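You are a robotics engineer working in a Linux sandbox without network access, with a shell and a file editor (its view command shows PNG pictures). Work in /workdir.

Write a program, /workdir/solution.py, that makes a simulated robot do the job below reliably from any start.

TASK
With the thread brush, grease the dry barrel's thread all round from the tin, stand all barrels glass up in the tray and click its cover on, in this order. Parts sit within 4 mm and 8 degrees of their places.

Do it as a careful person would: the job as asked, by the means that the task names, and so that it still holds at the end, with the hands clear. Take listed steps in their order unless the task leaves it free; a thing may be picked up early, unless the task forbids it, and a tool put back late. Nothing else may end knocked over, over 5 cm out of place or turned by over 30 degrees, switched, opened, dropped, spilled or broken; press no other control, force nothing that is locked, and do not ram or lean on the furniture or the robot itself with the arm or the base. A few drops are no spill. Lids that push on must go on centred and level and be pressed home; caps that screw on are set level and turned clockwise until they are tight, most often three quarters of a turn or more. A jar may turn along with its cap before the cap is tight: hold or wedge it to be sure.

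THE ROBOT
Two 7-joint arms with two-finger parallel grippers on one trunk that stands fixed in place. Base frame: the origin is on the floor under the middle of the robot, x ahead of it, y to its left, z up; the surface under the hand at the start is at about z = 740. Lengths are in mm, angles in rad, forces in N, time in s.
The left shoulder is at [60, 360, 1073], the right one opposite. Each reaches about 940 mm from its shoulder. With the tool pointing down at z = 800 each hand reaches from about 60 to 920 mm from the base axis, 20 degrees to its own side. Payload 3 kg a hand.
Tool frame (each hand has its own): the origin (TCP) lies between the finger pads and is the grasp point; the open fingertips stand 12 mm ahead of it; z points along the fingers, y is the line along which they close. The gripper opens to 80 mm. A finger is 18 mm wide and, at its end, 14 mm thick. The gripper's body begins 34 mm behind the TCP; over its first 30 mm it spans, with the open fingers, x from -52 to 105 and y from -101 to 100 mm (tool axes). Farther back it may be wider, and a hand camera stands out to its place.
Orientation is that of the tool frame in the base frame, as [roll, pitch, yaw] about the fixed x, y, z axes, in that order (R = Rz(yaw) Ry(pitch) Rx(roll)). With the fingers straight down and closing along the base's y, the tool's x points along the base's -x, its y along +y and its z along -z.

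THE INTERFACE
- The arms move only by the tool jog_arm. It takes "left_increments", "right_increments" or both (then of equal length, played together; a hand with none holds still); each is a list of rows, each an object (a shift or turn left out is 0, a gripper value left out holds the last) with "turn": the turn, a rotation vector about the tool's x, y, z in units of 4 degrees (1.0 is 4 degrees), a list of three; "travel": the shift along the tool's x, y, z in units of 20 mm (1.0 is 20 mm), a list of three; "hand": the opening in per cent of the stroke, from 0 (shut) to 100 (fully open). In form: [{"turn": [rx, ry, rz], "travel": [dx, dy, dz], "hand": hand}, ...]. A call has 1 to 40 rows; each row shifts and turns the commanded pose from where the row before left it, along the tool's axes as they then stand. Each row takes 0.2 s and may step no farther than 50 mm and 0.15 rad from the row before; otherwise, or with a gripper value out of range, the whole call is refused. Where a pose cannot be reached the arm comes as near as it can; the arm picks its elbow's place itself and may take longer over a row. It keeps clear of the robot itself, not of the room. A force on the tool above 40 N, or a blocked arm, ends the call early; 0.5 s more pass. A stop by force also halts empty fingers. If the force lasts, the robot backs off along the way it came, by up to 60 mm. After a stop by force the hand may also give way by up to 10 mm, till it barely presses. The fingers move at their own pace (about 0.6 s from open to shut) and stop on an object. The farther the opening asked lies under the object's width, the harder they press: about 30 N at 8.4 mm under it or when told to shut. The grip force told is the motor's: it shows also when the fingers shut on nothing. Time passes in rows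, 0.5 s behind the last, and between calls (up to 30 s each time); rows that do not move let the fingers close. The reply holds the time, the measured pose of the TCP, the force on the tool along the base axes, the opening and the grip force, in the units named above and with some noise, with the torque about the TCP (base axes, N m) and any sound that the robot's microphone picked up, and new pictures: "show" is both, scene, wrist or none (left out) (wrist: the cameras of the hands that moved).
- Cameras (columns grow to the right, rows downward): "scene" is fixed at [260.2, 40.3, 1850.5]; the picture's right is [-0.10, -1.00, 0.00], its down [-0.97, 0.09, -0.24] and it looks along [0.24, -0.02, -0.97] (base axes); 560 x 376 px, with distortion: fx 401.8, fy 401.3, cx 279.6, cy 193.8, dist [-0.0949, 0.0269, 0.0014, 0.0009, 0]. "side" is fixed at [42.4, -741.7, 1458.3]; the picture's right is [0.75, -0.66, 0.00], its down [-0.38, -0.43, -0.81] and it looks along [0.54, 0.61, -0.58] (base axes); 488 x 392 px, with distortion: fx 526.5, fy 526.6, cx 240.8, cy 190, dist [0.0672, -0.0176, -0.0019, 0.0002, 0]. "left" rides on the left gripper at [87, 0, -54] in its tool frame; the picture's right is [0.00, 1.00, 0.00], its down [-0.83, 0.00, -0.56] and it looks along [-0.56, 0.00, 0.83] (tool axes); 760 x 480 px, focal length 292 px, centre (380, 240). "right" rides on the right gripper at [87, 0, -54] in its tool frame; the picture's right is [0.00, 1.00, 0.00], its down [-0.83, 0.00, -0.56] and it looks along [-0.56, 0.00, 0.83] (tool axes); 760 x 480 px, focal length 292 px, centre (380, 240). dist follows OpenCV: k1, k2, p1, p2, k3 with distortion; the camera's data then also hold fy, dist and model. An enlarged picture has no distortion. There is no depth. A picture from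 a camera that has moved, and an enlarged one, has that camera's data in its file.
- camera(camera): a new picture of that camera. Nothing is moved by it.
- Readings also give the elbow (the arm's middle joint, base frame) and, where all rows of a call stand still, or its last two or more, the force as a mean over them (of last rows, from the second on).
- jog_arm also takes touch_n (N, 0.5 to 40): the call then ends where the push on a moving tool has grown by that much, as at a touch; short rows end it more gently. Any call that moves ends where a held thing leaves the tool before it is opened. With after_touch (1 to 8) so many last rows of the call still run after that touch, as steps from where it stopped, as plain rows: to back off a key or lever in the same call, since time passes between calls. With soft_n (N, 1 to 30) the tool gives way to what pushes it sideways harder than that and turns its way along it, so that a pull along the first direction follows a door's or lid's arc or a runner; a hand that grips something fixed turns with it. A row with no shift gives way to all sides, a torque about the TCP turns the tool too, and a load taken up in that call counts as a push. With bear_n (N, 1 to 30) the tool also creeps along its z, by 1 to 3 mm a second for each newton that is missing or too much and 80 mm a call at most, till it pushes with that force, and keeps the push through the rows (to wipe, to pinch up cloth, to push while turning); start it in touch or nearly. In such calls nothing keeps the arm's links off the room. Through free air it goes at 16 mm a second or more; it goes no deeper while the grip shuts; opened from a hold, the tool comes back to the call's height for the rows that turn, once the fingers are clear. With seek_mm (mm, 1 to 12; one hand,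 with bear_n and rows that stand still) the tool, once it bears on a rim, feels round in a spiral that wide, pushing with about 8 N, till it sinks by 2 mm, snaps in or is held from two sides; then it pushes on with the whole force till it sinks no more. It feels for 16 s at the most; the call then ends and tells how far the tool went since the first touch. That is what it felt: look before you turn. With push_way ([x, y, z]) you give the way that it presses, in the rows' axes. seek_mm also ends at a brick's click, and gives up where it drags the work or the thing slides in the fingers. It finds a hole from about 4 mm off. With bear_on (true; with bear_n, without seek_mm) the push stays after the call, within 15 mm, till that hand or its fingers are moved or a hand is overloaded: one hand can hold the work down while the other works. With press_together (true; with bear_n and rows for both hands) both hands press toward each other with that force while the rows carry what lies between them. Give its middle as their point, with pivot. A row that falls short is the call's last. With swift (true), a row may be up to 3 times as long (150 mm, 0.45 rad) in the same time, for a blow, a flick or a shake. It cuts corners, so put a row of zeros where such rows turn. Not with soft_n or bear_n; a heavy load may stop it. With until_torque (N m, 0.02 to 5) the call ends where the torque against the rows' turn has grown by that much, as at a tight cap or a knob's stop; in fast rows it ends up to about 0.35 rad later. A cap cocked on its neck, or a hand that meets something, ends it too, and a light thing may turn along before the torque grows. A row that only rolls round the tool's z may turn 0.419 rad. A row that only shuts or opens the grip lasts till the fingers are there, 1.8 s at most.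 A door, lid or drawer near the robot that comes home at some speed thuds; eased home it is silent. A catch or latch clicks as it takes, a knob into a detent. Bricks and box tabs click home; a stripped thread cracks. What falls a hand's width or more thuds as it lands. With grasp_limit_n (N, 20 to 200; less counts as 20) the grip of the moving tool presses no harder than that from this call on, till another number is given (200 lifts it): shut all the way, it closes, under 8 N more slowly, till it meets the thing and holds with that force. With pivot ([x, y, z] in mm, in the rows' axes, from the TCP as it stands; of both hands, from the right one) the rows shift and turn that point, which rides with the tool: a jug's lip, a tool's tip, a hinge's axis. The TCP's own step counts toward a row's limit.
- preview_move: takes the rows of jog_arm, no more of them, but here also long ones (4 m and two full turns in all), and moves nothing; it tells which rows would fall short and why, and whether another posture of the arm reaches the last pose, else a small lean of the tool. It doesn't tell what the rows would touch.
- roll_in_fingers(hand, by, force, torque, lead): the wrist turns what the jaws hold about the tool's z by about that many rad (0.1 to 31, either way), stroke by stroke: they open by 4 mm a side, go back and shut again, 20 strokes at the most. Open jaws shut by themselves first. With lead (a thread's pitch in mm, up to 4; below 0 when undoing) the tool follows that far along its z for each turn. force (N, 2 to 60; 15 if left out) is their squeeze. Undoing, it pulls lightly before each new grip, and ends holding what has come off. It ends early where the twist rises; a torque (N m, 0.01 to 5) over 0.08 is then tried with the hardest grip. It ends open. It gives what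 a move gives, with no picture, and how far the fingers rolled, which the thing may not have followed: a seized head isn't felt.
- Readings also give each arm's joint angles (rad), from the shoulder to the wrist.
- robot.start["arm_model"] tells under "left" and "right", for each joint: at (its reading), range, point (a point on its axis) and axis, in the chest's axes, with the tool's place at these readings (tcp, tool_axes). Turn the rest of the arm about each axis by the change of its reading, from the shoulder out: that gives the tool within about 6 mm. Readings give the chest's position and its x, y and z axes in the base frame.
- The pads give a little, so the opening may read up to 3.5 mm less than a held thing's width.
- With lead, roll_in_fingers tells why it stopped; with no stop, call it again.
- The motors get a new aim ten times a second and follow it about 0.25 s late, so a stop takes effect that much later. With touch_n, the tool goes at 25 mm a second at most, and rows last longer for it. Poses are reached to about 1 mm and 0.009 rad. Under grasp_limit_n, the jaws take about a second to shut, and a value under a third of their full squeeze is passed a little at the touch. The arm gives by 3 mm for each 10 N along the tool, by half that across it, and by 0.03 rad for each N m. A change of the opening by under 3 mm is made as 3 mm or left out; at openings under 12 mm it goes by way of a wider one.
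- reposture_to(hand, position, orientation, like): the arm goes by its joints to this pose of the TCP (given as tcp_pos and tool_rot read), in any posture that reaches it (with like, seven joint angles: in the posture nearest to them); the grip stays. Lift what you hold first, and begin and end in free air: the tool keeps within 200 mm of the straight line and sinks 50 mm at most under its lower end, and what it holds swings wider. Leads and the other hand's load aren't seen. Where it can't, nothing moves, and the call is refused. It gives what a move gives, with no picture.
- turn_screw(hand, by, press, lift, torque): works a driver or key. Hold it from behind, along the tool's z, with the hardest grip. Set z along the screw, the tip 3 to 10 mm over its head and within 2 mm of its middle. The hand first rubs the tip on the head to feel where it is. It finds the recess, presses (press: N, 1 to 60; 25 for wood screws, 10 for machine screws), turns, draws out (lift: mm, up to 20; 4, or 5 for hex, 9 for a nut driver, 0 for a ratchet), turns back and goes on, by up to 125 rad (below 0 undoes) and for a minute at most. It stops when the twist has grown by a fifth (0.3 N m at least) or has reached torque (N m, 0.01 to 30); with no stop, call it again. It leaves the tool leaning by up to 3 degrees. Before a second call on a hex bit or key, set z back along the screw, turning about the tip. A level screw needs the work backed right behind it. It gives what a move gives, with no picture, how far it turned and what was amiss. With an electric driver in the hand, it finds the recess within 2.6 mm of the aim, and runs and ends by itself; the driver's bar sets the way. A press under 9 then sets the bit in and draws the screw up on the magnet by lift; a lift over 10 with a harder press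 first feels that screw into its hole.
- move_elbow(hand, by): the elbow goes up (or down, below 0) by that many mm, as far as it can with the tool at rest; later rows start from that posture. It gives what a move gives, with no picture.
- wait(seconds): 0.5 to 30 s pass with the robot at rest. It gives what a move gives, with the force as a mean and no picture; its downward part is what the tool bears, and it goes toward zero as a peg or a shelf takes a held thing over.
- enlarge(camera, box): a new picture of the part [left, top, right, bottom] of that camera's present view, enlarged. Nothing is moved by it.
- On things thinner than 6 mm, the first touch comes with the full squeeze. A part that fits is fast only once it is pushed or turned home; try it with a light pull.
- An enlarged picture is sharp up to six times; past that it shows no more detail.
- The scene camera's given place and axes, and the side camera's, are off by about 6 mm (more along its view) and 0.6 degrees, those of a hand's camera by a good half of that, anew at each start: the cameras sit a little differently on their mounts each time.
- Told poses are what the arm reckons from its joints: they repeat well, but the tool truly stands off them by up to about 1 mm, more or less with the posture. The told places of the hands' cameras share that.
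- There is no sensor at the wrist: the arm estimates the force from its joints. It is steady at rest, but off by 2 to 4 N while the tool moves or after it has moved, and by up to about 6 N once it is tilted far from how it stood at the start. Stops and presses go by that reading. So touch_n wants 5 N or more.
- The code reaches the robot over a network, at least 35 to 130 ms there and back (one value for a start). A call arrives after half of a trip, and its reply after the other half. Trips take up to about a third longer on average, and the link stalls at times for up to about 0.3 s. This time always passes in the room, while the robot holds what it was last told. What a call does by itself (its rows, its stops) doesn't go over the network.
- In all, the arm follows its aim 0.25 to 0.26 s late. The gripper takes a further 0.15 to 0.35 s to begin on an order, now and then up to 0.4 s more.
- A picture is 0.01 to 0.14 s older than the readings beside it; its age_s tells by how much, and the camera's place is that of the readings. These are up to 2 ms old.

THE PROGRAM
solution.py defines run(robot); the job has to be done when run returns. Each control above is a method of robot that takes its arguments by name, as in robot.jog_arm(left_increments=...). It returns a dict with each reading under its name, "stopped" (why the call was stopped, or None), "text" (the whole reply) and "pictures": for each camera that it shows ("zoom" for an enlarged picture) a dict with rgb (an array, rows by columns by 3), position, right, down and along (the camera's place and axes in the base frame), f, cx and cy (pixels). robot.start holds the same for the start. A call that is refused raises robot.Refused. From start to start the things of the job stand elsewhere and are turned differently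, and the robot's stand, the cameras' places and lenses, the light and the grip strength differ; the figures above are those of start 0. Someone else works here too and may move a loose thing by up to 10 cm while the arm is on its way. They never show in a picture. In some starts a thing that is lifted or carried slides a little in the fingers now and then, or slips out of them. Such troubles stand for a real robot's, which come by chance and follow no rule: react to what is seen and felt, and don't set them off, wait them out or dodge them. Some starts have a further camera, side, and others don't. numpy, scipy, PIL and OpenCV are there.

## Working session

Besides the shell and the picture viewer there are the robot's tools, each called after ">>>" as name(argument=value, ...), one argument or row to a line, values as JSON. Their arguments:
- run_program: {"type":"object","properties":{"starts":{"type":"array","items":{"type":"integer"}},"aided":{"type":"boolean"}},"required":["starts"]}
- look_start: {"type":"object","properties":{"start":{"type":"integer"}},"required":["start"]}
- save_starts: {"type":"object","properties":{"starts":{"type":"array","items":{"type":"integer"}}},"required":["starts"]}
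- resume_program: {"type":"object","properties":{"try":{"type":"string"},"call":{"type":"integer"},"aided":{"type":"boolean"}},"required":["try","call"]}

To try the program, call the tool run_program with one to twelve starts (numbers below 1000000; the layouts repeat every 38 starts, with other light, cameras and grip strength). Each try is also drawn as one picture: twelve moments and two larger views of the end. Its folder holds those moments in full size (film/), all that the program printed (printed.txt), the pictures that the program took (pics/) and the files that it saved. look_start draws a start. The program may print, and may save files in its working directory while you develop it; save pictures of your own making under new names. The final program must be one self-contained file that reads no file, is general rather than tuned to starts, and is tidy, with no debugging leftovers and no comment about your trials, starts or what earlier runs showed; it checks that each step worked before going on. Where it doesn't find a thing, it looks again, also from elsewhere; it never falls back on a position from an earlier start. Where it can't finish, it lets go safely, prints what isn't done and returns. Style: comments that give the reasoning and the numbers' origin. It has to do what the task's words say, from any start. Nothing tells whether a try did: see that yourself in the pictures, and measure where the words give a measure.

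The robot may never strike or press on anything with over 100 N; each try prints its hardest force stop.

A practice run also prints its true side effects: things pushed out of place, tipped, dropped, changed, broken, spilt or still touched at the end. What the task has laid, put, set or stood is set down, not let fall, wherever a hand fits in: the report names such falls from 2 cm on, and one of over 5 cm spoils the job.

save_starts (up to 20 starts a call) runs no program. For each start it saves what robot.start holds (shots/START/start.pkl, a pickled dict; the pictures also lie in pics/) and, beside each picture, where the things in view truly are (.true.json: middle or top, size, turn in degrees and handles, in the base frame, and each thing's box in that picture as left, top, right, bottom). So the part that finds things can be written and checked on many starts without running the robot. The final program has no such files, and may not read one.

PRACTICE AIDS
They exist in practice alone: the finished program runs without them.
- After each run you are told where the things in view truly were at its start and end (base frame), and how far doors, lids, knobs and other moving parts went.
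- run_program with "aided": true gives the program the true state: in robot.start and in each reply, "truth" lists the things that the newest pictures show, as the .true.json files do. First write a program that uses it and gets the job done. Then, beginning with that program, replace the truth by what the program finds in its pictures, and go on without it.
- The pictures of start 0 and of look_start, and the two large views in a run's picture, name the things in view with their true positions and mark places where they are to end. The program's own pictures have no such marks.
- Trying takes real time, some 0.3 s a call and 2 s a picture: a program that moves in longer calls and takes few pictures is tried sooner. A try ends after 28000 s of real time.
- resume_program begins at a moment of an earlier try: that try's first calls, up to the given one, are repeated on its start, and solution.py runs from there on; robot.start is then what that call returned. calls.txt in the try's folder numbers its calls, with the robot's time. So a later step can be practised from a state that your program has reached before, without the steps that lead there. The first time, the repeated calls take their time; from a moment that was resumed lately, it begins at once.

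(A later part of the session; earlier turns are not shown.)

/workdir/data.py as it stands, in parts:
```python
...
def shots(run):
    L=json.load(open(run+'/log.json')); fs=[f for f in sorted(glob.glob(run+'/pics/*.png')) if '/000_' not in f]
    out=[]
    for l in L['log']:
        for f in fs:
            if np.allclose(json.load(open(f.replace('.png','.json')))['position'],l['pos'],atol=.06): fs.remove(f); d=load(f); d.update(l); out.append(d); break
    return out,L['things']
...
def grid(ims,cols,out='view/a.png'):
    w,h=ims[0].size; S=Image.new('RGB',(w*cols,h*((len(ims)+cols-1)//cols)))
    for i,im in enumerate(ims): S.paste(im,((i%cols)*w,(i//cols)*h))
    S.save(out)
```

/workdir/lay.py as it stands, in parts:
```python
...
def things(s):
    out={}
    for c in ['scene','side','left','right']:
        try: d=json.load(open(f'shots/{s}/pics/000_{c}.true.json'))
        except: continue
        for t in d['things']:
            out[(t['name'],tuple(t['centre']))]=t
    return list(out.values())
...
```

```bash
cd /workdir && cat src/50_find.py
```

```text
# --------------------------------------------------------------------------
# Finding things: a rough search in the maps from above, then a fit of the outline
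# --------------------------------------------------------------------------
class Outline:
    """Edges found in a picture along the expected outline of a convex thing."""

    def __init__(self, view, points, kind, reach_mm):
        u = view.pixels(points)
        self.view = view
        self.scale = view.f / np.linalg.norm(points.mean(0) - view.told_place)
        corners = cv2.convexHull(u.astype(np.float32), returnPoints=False)[:, 0]
        loop = np.r_[corners, corners[0]]
        run = np.r_[0, np.cumsum(np.linalg.norm(np.diff(u[loop], axis=0), axis=1))]
        at = np.linspace(0, run[-1], int(np.clip(run[-1] / 3, 16, 90)), endpoint=False)
        leg = np.searchsorted(run, at, side='right') - 1
        first, second = loop[leg], loop[leg + 1]
        share = ((at - run[leg]) / np.diff(run)[leg])[:, None]
        middle = view.pixels(points[first] * (1 - share) + points[second] * share)
        normal = unit((u[second] - u[first])[:, ::-1] * [1, -1])
        normal *= np.sign(np.sum((middle - u.mean(0)) * normal, 1, keepdims=True))

        # The edge is where the map falls most steeply going outward, over a span that outlasts blur.
        span = max(1.5, view.f / 400)
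        steps = np.arange(-1, 1.001, 0.05) * max(reach_mm * self.scale, 2.0)
        along = middle[:, None] + steps[:, None] * normal[:, None]
        fall = view.read(kind, along - span * normal[:, None]) - view.read(kind, along + span * normal[:, None])
        seen = ~np.isnan(fall).any(1)
        fall = np.nan_to_num(fall)
        best = fall.argmax(1)
        peak = fall.max(1)
        near = np.abs(steps - steps[best][:, None]) <= span + steps[1] - steps[0]
        weight = np.maximum(fall - 0.7 * peak[:, None], 0) * near + 1e-9
        offset = np.sum(weight * steps, 1) / weight.sum(1)
        good = seen & (peak > 0.25) & (best > 0) & (best < len(steps) - 1)
        self.count, self.seen = len(at), seen.sum()
        self.first, self.second, self.share, self.normal = first[good], second[good], share[good], normal[good]
        self.found = (middle + offset[:, None] * normal)[good]

    def misses(self, points):
        """How many pixels the found edges lie outside this outline."""
        u = self.view.pixels(points[self.first] * (1 - self.share) + points[self.second] * self.share)
        return np.sum((self.found - u) * self.normal, 1)


def fit(outlines_of, start, slack, kind='thing', reaches=(6, 3, 1.5)):
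    """Adjust numbers so that outlines lie on the edges; outlines_of(numbers) lists (view, points).

    slack is how far each number may plausibly be from its start. One more unknown takes up what
    blur and sharpening add to every outline. Also returns the share of the outline confirmed."""
    start, slack = np.r_[start, 0.0], np.r_[slack, 0.3]
    x = start.copy()
    for reach in reaches:
        found = [Outline(view, points, kind, reach) for view, points in outlines_of(x[:-1])]

        def misses(x):
            return np.concatenate([o.misses(points) - x[-1] for o, (_, points) in zip(found, outlines_of(x[:-1]))])
        tolerance = np.concatenate([np.full(len(o.found), max(0.4, o.scale * reach / 8)) for o in found])

        def cost(x):
            r = misses(x) / tolerance
            return np.r_[np.sign(r) * np.sqrt(np.log1p(r * r)), (x - start) / slack]
        x = least_squares(cost, x, x_scale=slack, max_nfev=12).x
    close = np.concatenate([np.full(len(o.found), max(1.0, 0.7 * o.scale)) for o in found])
    whole = max(sum(o.seen for o in found), 0.5 * sum(o.count for o in found))
    return x[:-1], np.sum(np.abs(misses(x)) < close) / whole


class Thing:
    """A thing that lies flat: place is the middle of its underside."""

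    def __init__(self, shape, place, yaw=0.0, kind='thing'):
        self.shape, self.place, self.yaw, self.kind = shape, np.array(place, float), yaw, kind

    def at(self, points):
        return placed(np.atleast_2d(points), self.place, self.yaw)

    def own(self, points):
        """Points of the room in the thing's own frame."""
        d = np.asarray(points) - self.place
        c, s = np.cos(self.yaw), np.sin(self.yaw)
        return np.stack([c * d[..., 0] + s * d[..., 1], c * d[..., 1] - s * d[..., 0], d[..., 2]], -1)

    def distance(self, points, half=None, height=None):
        """Distance of points from the box round the thing, below 0 inside it."""
        half = self.shape[:, :2].max(0) if half is None else half
        d = self.own(points)
        d = np.concatenate([np.abs(d[..., :2]) - half, d[..., 2:] - (height or self.shape[:, 2].max())], -1)
        return np.linalg.norm(np.maximum(d, 0), axis=-1) + np.minimum(d.max(-1), 0)

    def points(self):
        return self.at(self.shape)

    def varied(self, x):
        return Thing(self.shape, self.place + [x[0], x[1], 0], self.yaw + x[2], self.kind)

    def refine(self, views):
        """Fit place and yaw; they are kept only if half the outline is confirmed."""
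        x, confirmed = fit(lambda x: [(view, self.varied(x).points()) for view in views], [0, 0, 0], [8, 8, 0.1],
                           self.kind, (10, 5, 3, 1.5))
        self.confirmed = confirmed
        if confirmed > 0.5:
            self.place, self.yaw = self.place + [x[0], x[1], 0], self.yaw + x[2]
        return confirmed > 0.5


def frame_of(axis):
    """Axes whose third is the given one."""
    x = unit(np.cross([0.31, 0.57, 0.76], axis))
    return np.stack([x, np.cross(axis, x), axis], -1)


class Barrel:
    """place is the middle; axis points from the foot to the glass."""

    def __init__(self, place, axis):
        self.place, self.axis, self.dry = np.array(place, float), np.array(axis, float), False

    @property
    def upright(self):
        return self.axis[2] > 0.9

    @property
    def lying(self):
        return abs(self.axis[2]) < 0.5

    def points(self):
        return BARREL @ frame_of(self.axis).T + self.place

    def distance(self, points):
        d = points - self.place
        along = d @ self.axis
        d = np.stack([np.linalg.norm(d - along[..., None] * self.axis, axis=-1) - BARREL_RADIUS,
                      np.abs(along) - BARREL_HEIGHT / 2], -1)
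        return np.linalg.norm(np.maximum(d, 0), axis=-1) + np.minimum(d.max(-1), 0)

    def varied(self, x):
        return Barrel(self.place + [x[0], x[1], 0], placed(self.axis[None], np.zeros(3), x[2])[0])

    def refine(self, views):
        x, confirmed = fit(lambda x: [(view, self.varied(x).points()) for view in views], [0, 0, 0], [5, 5, 0.2])
        new = self.varied(x)
        self.confirmed, self.likeness = confirmed, barrel_likeness(views, new.place, new.axis)
        if confirmed < 0.3 or self.likeness < 0.45:
            return False
        self.place, self.axis = new.place, new.axis
        return True


def side_points(view, place, axis, heights, angles=(-0.7, 0, 0.7)):
    """Points on the side of barrels that faces the camera, and how squarely it is seen."""
    sight = unit(view.told_place - place)
    facing = sight - axis * np.sum(sight * axis, -1, keepdims=True)
    front = unit(facing)
    across = np.cross(axis, front)
    points = [place + h * axis + BARREL_RADIUS * (front * np.cos(a) + across * np.sin(a))
              for h in heights for a in angles]
    return np.array(points), np.linalg.norm(facing, axis=-1), front, across


def greasiness(views, place, axis):
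    """How yellow the thread is: a greased one is tan, a dry one black."""
    total = weight = 1e-9
    for view in views:
        points, square, _, _ = side_points(view, place, axis, (-9, -6, -3))
        value = mean(view.sample('yellow', points))
        if not np.isnan(value):
            w = ramp(square, 0.35, 0.6) / np.sum((view.told_place - place) ** 2)
            total, weight = total + 1e5 * w * value, weight + 1e5 * w
    return total / weight


def barrel_likeness(views, place, axis, explained=None):
    """0 to 1 for barrels in these poses: filled outline, dark collar, glass, free ground all round."""
    scores, weights = [], []
    for i, view in enumerate(views):
        def seen(kind, points, otherwise=np.nan):
            return mean(view.sample(kind, np.array(points), explained and explained[i]), 0, otherwise)
        collar, square, front, across = side_points(view, place, axis, (7, 13))
        thread = side_points(view, place, axis, (-10, -3))[0]
        sight = unit(view.told_place - place)
        end_on = np.sum(sight * axis, -1)
        face = [place + 18 * axis + 5.5 * d for d in (front, -front, across, -across)]
        lengthwise = np.cross(across, sight)
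        lengthwise = lengthwise * (18 * square + BARREL_RADIUS * np.abs(end_on) + 5)[..., None]
        around = [place + h * axis + s * 17 * across for h in (-11, 0, 11) for s in (-1, 1)]
        around += [place + s * lengthwise + t * 4 * across for s in (-1, 1) for t in (-1, 1)]
        inside = view.sample('thing', np.array([*collar, *thread, *face]), explained and explained[i])
        dark = 1 - ramp(square, 0.2, 0.5) * (1 - seen('dark', collar, 0.5))
        glass = ramp(seen('glass', face, 0.3), 0.1, 0.6)
        # A dark background is forgiven as far as glass or a greased thread tell a barrel from it.
        telling = np.maximum(glass * ramp(end_on, 0.2, 0.5), seen('yellow', thread, 0) * ramp(square, 0.3, 0.6))
        free = 1 - 0.7 * seen('dark', around, 0.5) - 0.3 * seen('thing', around, 0.5) + 0.3 * telling
        glass = 1 - ramp(end_on, 0.2, 0.5) * (1 - glass)
        scores.append(mean(inside) ** 2 * (0.2 + 0.8 * dark) * (0.2 + 0.8 * glass) * ramp(free, 0.3, 0.9))
        nearness = 300 / np.linalg.norm(view.told_place - place, axis=-1)
        weights.append(np.mean(~np.isnan(inside), 0) ** 2 * nearness ** 2)
    return np.nansum(np.multiply(scores, weights), 0) / (np.sum(weights, 0) + 0.02)


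def cells(mask):
    return GRID[mask]


def smoothed(image, size_mm):
    return cv2.blur(np.nan_to_num(image).astype(np.float32), (int(size_mm / CELL) | 1,) * 2)


def find_mat(views):
    """The mat as a Thing, or None."""
    mask = (mean(from_above(views, 'mat', MAT), 0, 0.0) > 0.6).astype(np.uint8)
    count, labels, stats, _ = cv2.connectedComponentsWithStats(mask)
    if count < 2 or stats[1:, 4].max() * CELL ** 2 < 40000:
        return None
    points = cells(labels == 1 + stats[1:, 4].argmax())[:, :2].astype(np.float32)
    middle, size, angle = cv2.minAreaRect(points)
    return Thing(rounded(size[0] + CELL, size[1] + CELL, 0.1, 12), (*middle, BENCH), np.radians(angle))


def search(views, mat, shape, filling, kind, yaws=np.arange(0, np.pi, 0.07)):
    """Places for a flat thing, the likeliest first: its top filled with one kind, clear all round."""
    top = shape[shape[:, 2] == shape[:, 2].max()]
    z = (MAT + BENCH) / 2 + top[0, 2]
    inside = mean(from_above(views, filling, z), 0, 0.4)[::2, ::2].astype(np.float32)
    outside = 1 - mean(from_above(views, kind, z), 0, 0.6)[::2, ::2].astype(np.float32)
    half = int(np.linalg.norm(top[:, :2], axis=1).max() / (2 * CELL)) + 6
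    scores = []
    for yaw in yaws:
        kernel = np.zeros((2 * half + 1,) * 2, np.uint8)
        corners = placed(top, np.zeros(3), yaw)[:, 1::-1] / (2 * CELL) + half
        cv2.fillConvexPoly(kernel, np.round(corners).astype(np.int32), 1)
        border = cv2.dilate(kernel, np.ones((9, 9))) - cv2.dilate(kernel, np.ones((3, 3)))
        scores.append(cv2.filter2D(inside, -1, kernel / kernel.sum(), borderType=cv2.BORDER_CONSTANT)
                      * cv2.filter2D(outside, -1, border / border.sum(), borderType=cv2.BORDER_CONSTANT))
    scores, spots = np.array(scores), GRID[::2, ::2]
    while scores.max() > 0.35:
        k, i, j = np.unravel_index(scores.argmax(), scores.shape)
        thing = Thing(shape, spots[i, j] + UP * ground_under(mat, spots[i, j]), yaws[k], kind)
        thing.score = scores.max()
        yield thing
        scores[:, apart(spots, thing.place) < 50] = 0


def first_confirmed(candidates, views):
    return next((thing for thing, _ in zip(candidates, range(6)) if thing.refine(views)), None)


def ground_under(mat, place):
    flat = np.asarray(place) * [1, 1, 0]
    return np.where(mat.distance(flat) < 4, MAT, BENCH)


def find_barrels(views, mat, taken):
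    """Barrels in any pose outside the cells marked as taken, the best first."""
    ground = ground_under(mat, GRID)
    filled = mean([view.sample('thing', GRID + (ground + 14)[..., None] * UP) for view in views])
    open_cells = (smoothed(filled, 10) > 0.7) & ~taken
    spots, floor = cells(open_cells), ground[open_cells]
    coarse = np.all(spots[:, :2] % (2 * CELL) == 0, axis=1)
    places = [spots + (floor + 18)[:, None] * UP]
    axis = [np.tile(UP, (len(spots), 1))]
    for direction in [heading(a) for a in np.arange(16) * np.pi / 8] + [-UP]:
        places.append((spots + (floor + (18 if direction[2] else 12))[:, None] * UP)[coarse])
        axis.append(np.tile(direction, (coarse.sum(), 1)))
    places, axis = np.vstack(places), np.vstack(axis)

    # What one barrel explains in the pictures is no evidence for another.
    explained = [np.zeros(view.shape, np.uint8) for view in views]
    barrels = []
    while len(places):
        score = barrel_likeness(views, places, axis, explained) * (0.88 + 0.12 * axis[:, 2])
        best = score.argmax()
        if score[best] < 0.3:
            break
        barrel = Barrel(places[best], axis[best])
        barrel.score = score[best]
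        if barrel.lying:
            barrel = max(barrel, Barrel(barrel.place, -barrel.axis), key=lambda b: greasiness(views, b.place, b.axis))
            barrel.score = score[best]
        barrel.refine(views)
        barrels.append(barrel)
        for view, mask in zip(views, explained):
            view.paint(mask, barrel.points(), 1.5)
        keep = (score > 0.25) & (apart(places, barrel.place) > 22)
        places, axis = places[keep], axis[keep]
    return barrels


def calibrate(arm, views, things):
    """Find how this hand's camera sits on its mount from how things shift between its views."""
    def outlines_of(x):
        arm.mount_error = x[:6]
        shapes = [thing.varied(change).points() for thing, change in zip(things, x[6:].reshape(-1, 3))]
        return [(view, points) for view in views if view.arm is arm for points in shapes]
    slack = np.r_[3, 3, 5, 0.4, 0.4, 0.4, np.tile([4, 4, 0.05], len(things))]
    x, confirmed = fit(outlines_of, np.r_[arm.mount_error, np.zeros(3 * len(things))], slack, reaches=(9, 6, 3, 1.5))
    arm.mount_error = x[:6]
    return confirmed
```

```bash
cd /workdir && cat data.py t_util.py t_find.py par.sh lay.py src/dev_collect.py
```

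```text
import json,glob,numpy as np
from PIL import Image
np.set_printoptions(suppress=True,precision=2,linewidth=170)
def load(f):
    d=json.load(open(f.replace('.png','.json'))); d['rgb']=np.array(Image.open(f).convert('RGB')); d['file']=f; return d
def runs(): return sorted(glob.glob('runs/017_start*')+glob.glob('runs/018_start*'))
def shots(run):
    L=json.load(open(run+'/log.json')); fs=[f for f in sorted(glob.glob(run+'/pics/*.png')) if '/000_' not in f]
    out=[]
    for l in L['log']:
        for f in fs:
            if np.allclose(json.load(open(f.replace('.png','.json')))['position'],l['pos'],atol=.06): fs.remove(f); d=load(f); d.update(l); out.append(d); break
    return out,L['things']
def proj(c,P):
    d=np.array(P,float)-c['position']; z=d@c['along']
    return np.stack([c['cx']+c['f']*(d@c['right'])/z, c['cy']+c['f']*(d@c['down'])/z],-1)
def crop(c,P,half,size=120):
    u=proj(c,P); w=half*c['f']/((np.array(P)-c['position'])@c['along'])
    return Image.fromarray(c['rgb']).crop([int(round(x)) for x in (u[0]-w,u[1]-w,u[0]+w,u[1]+w)]).resize((size,size),Image.BICUBIC)
def grid(ims,cols,out='view/a.png'):
    w,h=ims[0].size; S=Image.new('RGB',(w*cols,h*((len(ims)+cols-1)//cols)))
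    for i,im in enumerate(ims): S.paste(im,((i%cols)*w,(i//cols)*h))
    S.save(out)
from data import *
import subprocess,time
subprocess.run('cat src/[0-9]*.py > core.py',shell=True)
exec(open('core.py').read())
class FakeArm:
    def __init__(s,name): s.name=name; s.mount_error=np.zeros(6); s.w=80
    def measured(s): return s.q
    def width(s): return s.w
def views_of(run):
    S,T=shots(run); A={h:FakeArm(h) for h in('left','right')}; V=[]
    for s in S:
        a=A[s['hand']]; a.q=np.array(s['q']); v=View(s,a); v.tag=s['tag']; v.s=s; V.append(v)
    return V,T,A
def gray(m,sc=1.):
    m=np.nan_to_num(m,nan=.5); im=Image.fromarray((np.clip(m,0,1)*255).astype(np.uint8)[::-1,::-1]).convert('RGB')
    return im.resize((int(im.size[0]*sc),int(im.size[1]*sc)),Image.LANCZOS)
exec(open('t_util.py').read())
import sys,pickle,warnings
def err(th,t,per=180): return np.r_[th.place[:2]-t['centre'][:2],wrap(np.degrees(th.yaw)-t['yaw'],per)].round(1)
for r in runs()[int(sys.argv[1]):int(sys.argv[2])]:
    VV,T,A=views_of(r); V=[v for v in VV if v.tag in('first','survey')]; N={t['name']:t for t in T}
    t0=time.time(); mat=find_mat(V)
    tray=next(search(V,mat,TRAY,'dark','thing')); [calibrate(A[h],V,[tray]) for h in A]; tray.refine(V); c0=[A[h].mount_error.copy() for h in A]; mat=find_mat(V)
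    taken=(tray.distance(GRID)<8)|(mat.distance(GRID)>110)|(GRID[...,0]<mat.at(mat.shape)[:,0].min()-35)
    t1=time.time(); B=find_barrels(V,mat,taken); t2=time.time()
    c=[calibrate(A[h],V,[tray]+[b for b in B if b.upright]) for h in A]; t3=time.time()
    print(r[-7:],'cal',np.round(c,2),'dcal',max(np.abs(A[h].mount_error-k)[:3].max() for h,k in zip(A,c0)).round(1),end='')
    tray.refine(V); tin=first_confirmed(search(V,mat,TIN,'pale','pale',[0.]),V); cov=first_confirmed(search(V,mat,COVER,'film','film'),V)
    0 and print('  ',[(k,th and (err(th,N[n]).tolist(),round(float(th.score),2),round(float(th.confirmed),2))) for k,th,n in(('tray',tray,'small blister tray'),('tin',tin,'grease tin'),('cov',cov,'small clear cover'))])
    TB=[t for t in VV[1].s['truth']+VV[4].s['truth']+VV[0].s['truth'] if 'barrel' in t['name']]; o=[];E=[]
    for b in B:
        b.refine(V); t=min(TB,key=lambda t:apart(t['centre'],b.place)); e=b.place-t['centre']; E.append(e)
        o.append(f"{t['name'][0]}{'U' if b.upright else 'L' if b.lying else 'X'}{'' if b.upright else b.axis.round(1)} {b.score:.2f} {greasiness(V,b.place,b.axis):.1f}"+('' if np.abs(e).max()<3 else ' ERR'+str(e.round())))
    print('  ',len(B),'|'.join(o),np.median(E,0).round(1))
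    pickle.dump({h:A[h].mount_error for h in A},open(r+'/cal.pkl','wb'))
#!/bin/bash
export OMP_NUM_THREADS=1 OPENBLAS_NUM_THREADS=1; python3 $1 0 5 > view/o1.txt 2>&1 & python3 $1 5 11 > view/o2.txt 2>&1; wait; cat view/o1.txt view/o2.txt
import json,glob,pickle,sys
def things(s):
    out={}
    for c in ['scene','side','left','right']:
        try: d=json.load(open(f'shots/{s}/pics/000_{c}.true.json'))
        except: continue
        for t in d['things']:
            out[(t['name'],tuple(t['centre']))]=t
    return list(out.values())
if __name__=='__main__':
  for s in range(38):
    d=pickle.load(open(f'shots/{s}/start.pkl','rb'))
    print('---',s,d['left_tcp_pos'],d['right_tcp_pos'],d['chest position'],list(d['pictures']),d['pictures']['scene']['position'])
    th=things(s)
    fb=[tuple(int(x) for x in t['centre'][:2]) for t in th if t['name']=='finished barrel']
    for t in sorted(th,key=lambda t:t['name']):
        if t['name']!='finished barrel': print('   ',t['name'],[int(x) for x in t['centre']],[int(x) for x in t['size']],t['yaw'],t['tilt'],t['foot_top_z'],{k:v for k,v in t.items() if k not in('name','centre','size','yaw','tilt','foot_top_z','box')} or '')
    print('    fb',len(fb),fb,set((tuple(t['size']),t['tilt'],tuple(t['foot_top_z'])) for t in th if t['name']=='finished barrel'))
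import json
def run(robot):
    L,R=Arm(robot,'left'),Arm(robot,'right')
    T=[]; log=[]
    def go(h,*q,**k):
        if not h.go(*q,**k): print('short',h.name,np.round(q[-1],2),h.ease(q[-1]).round(2),[l for l in h.reply['text'].split('\n') if 'reach' in l or 'stopped' in l])
    def snap(h,tag):
        r=robot.camera(camera=h.name); d=r['pictures'][h.name]
        for t in r.get('truth',[]):
            if not any(u['name']==t['name'] and np.linalg.norm(np.subtract(u['centre'],t['centre']))<8 for u in T): T.append(t)
        log.append(dict(tag=tag,hand=h.name,truth=r.get('truth',[]),pos=np.array(d['position']).tolist(),q=h.measured().tolist(),j=h.reading('joint angles').tolist(),ease=float(h.ease(h.q)[0])))
    go(R,R.park_pose); go(L,pose((400,0,1060))); snap(L,'first')
    br=[t for t in T+robot.start['truth'] if 'brush' in t['name']][0]['centre']; mx,my=br[0]+140,br[1]+145
    for h in (L,R):
        s=h.sign
        for q in (pose((mx-70,my+100*s,990)),pose((mx-40,my+200*s,990),-s*1.57),pose((mx,my+110*s,990),-s*3.1)):
            go(h,q); snap(h,'survey')
        if h is R: go(h,pose((mx-70,my-380,990))); snap(h,'survey')
        go(h,h.park_pose)
    rng=np.random.default_rng(int(abs(robot.start['left_tcp_pos'][0]*10)))
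    def hover(h,p,yaw,lean,tag,z=858):
        q=pose((p[0],p[1],z),yaw,lean)
        while h.ease(q)[0]<0 and q[4]<.6 and apart(q,h.shoulder)>700: q[4]+=.05
        def inner(q):
            d=q[:2]-h.shoulder[:2]; return pose((*(h.shoulder[:2]+d*min(1,700/np.linalg.norm(d))),max(q[2],880)),q[3])
        go(h,inner(h.q),inner(q),q); snap(h,tag)
    for h in (R,L):
        o=L if h is R else R
        B=[t for t in T if 'barrel' in t['name']]
        near=min(B,key=lambda t:apart(t['centre'],(520,120*h.sign))); az=h.bearing(near['centre'])
        for dy,lean in ((1.4,0.3),(-.3,0),(-2.8,-0.2)):
            hover(h,near['centre'],az+h.sign*dy,lean,'cal')
        for t in B:
            if apart(t['centre'],h.shoulder)<=apart(t['centre'],o.shoulder):
                hover(h,t['centre'],h.bearing(t['centre'])*.6+rng.uniform(-.3,.3),0,'barrel')
        if h is R:
            for t in list(T):
                az=h.bearing(t['centre']); a=wrap(np.radians(t['yaw'])-az,np.pi)+az
                if 'brush' in t['name']: hover(h,np.add(t['centre'],(0,-35,0)),1.57,.38,'brush',860)
                if 'tin' in t['name']: hover(h,t['centre'],1.0,0,'tin')
                if 'cover' in t['name']: hover(h,t['centre'],az if apart(t['centre'],h.shoulder)>780 else a,0,'cover',900)
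                if 'blister' in t['name']: hover(h,t['centre'],az,0,'tray',900)
        go(h,at_height(h.q,950),h.park_pose)
    json.dump(dict(log=log,things=T),open('log.json','w'))
```

View /workdir/start0/pics/000_scene.png

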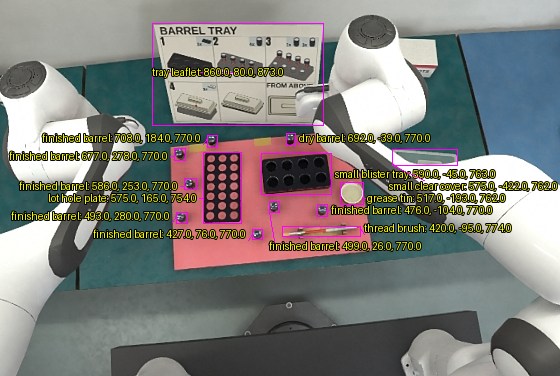

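```bash
cd /workdir && ls runs && ls runs/018_start42 runs/018_start42/pics | head -80 && python3 - <<'E'
from lay import *
for t in things(0): print(t)
E
```

```text
003_start5
004_start0
005_start0
006_start0
007_start0
008_start0
009_start0
010_start0
011_start0
012_start0
013_start0
014_start0
016_start43
017_start43
018_start42
018_start47
018_start52
018_start53
018_start58
018_start60
018_start64
018_start67
018_start71
018_start73
runs/018_start42:
cal.pkl
calls.txt
film
film.png
log.json
pics
printed.txt
solution.py

runs/018_start42/pics:
000_left.json
000_left.png
000_right.json
000_right.png
000_scene.json
000_scene.png
000_side.json
000_side.png
003_left.json
003_left.png
005_left.json
005_left.png
008_left.json
008_left.png
010_left.json
010_left.png
014_right.json
014_right.png
017_right.json
017_right.png
019_right.json
019_right.png
022_right.json
022_right.png
026_right.json
026_right.png
028_right.json
028_right.png
031_right.json
031_right.png
034_right.json
034_right.png
036_right.json
036_right.png
038_right.json
038_right.png
041_right.json
041_right.png
043_right.json
043_right.png
046_right.json
046_right.png
048_right.json
048_right.png
051_right.json
051_right.png
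055_left.json
055_left.png
057_left.json
057_left.png
060_left.json
060_left.png
063_left.json
063_left.png
065_left.json
065_left.png
067_left.json
067_left.png
070_left.json
070_left.png
{'name': 'thread brush', 'centre': [420.0, -95.0, 774.0], 'size': [210.0, 9.0, 8.0], 'yaw': 90.0, 'tilt': 0, 'foot_top_z': [769.0, 779.0]}
{'name': 'dry barrel', 'centre': [692.0, -39.0, 770.0], 'size': [24.0, 24.0, 36.0], 'yaw': -128.0, 'tilt': 0, 'foot_top_z': [752.0, 788.0], 'box': [441, 178, 464, 206]}
{'name': 'small blister tray', 'centre': [590.0, -45.0, 763.0], 'size': [188.0, 98.0, 22.0], 'yaw': -90.0, 'tilt': 0, 'foot_top_z': [752.0, 774.0], 'box': [373, 52, 557, 150]}
{'name': 'finished barrel', 'centre': [427.0, 76.0, 770.0], 'size': [24.0, 24.0, 36.0], 'yaw': 19.0, 'tilt': 0, 'foot_top_z': [752.0, 788.0]}
{'name': 'finished barrel', 'centre': [493.0, 280.0, 770.0], 'size': [24.0, 24.0, 36.0], 'yaw': -170.0, 'tilt': 0, 'foot_top_z': [752.0, 788.0]}
{'name': 'finished barrel', 'centre': [499.0, 26.0, 770.0], 'size': [24.0, 24.0, 36.0], 'yaw': -10.0, 'tilt': 0, 'foot_top_z': [752.0, 788.0], 'box': [531, 0, 573, 17]}
{'name': 'finished barrel', 'centre': [677.0, 278.0, 770.0], 'size': [24.0, 24.0, 36.0], 'yaw': -40.0, 'tilt': 0, 'foot_top_z': [752.0, 788.0], 'box': [681, 168, 727, 195]}
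{'name': 'finished barrel', 'centre': [476.0, -104.0, 770.0], 'size': [24.0, 24.0, 36.0], 'yaw': -99.0, 'tilt': 0, 'foot_top_z': [752.0, 788.0]}
{'name': 'finished barrel', 'centre': [708.0, 184.0, 770.0], 'size': [24.0, 24.0, 36.0], 'yaw': -34.0, 'tilt': 0, 'foot_top_z': [752.0, 788.0], 'box': [600, 190, 637, 217]}
{'name': 'finished barrel', 'centre': [586.0, 253.0, 770.0], 'size': [24.0, 24.0, 36.0], 'yaw': -30.0, 'tilt': 0, 'foot_top_z': [752.0, 788.0], 'box': [705, 89, 760, 118]}
{'name': 'small clear cover', 'centre': [575.0, -422.0, 762.0], 'size': [195.0, 105.0, 45.0], 'yaw': 80.0, 'tilt': 0, 'foot_top_z': [740.0, 785.0], 'box': [1, 12, 221, 146]}
{'name': 'grease tin', 'centre': [517.0, -193.0, 762.0], 'size': [61.0, 61.0, 20.0], 'yaw': -81.0, 'tilt': 0, 'foot_top_z': [752.0, 772.0], 'box': [284, 0, 350, 61]}
{'name': 'lot hole plate', 'centre': [575.0, 165.0, 754.0], 'size': [103.0, 205.0, 4.0], 'yaw': -94.0, 'tilt': 0, 'foot_top_z': [752.0, 756.0], 'box': [563, 0, 746, 179]}
{'name': 'tray leaflet', 'centre': [860.0, 80.0, 873.0], 'size': [420.0, 193.0, 265.0], 'yaw': -96.0, 'tilt': 0, 'foot_top_z': [740.0, 1005.0], 'box': [375, 215, 752, 480]}
```

```bash
cd /workdir && python3 - <<'E'
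from data import *
S,T=shots('runs/018_start42')
ims=[Image.fromarray(s['rgb']) for s in S if s['tag'] in('first','survey')]
grid([i.resize((570,360)) for i in ims],3)
print([ (s['tag'],s['hand'],np.round(s['q'],1).tolist()) for s in S[:8]])
print([t for t in T if 'leaflet' in t['name'] or 'cot' in t['name'] or 'box' in t['name']])
print(set(t['name'] for t in T))
E
```

```text
[('first', 'left', [399.5, 0.1, 1060.3, 0.0, -0.0, 0.0]), ('survey', 'left', [539.7, -0.2, 989.7, 0.0, -0.0, 0.0]), ('survey', 'left', [570.0, 100.1, 990.3, -1.6, 0.0, -0.0]), ('survey', 'left', [609.8, 10.1, 990.1, -3.1, 0.0, -0.0]), ('survey', 'right', [540.0, -199.6, 990.5, -0.0, -0.0, 0.0]), ('survey', 'right', [570.1, -300.0, 990.2, 1.6, -0.0, -0.0]), ('survey', 'right', [610.2, -210.0, 990.1, 3.1, -0.0, -0.0]), ('survey', 'right', [540.2, -480.1, 990.5, 0.0, 0.0, 0.0])]
[{'name': 'tray leaflet', 'centre': [927.0, -135.0, 873.0], 'size': [420.0, 193.0, 265.0], 'yaw': -93.0, 'tilt': 0, 'foot_top_z': [740.0, 1005.0]}, {'name': 'sealed finger cot pack', 'centre': [975.0, -580.0, 775.0], 'size': [150.0, 90.0, 70.0], 'yaw': -97.0, 'tilt': 0, 'foot_top_z': [740.0, 810.0]}]
{'finished barrel', 'small blister tray', 'lot hole plate', 'dry barrel', 'sealed finger cot pack', 'grease tin', 'small clear cover', 'tray leaflet', 'thread brush'}
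```

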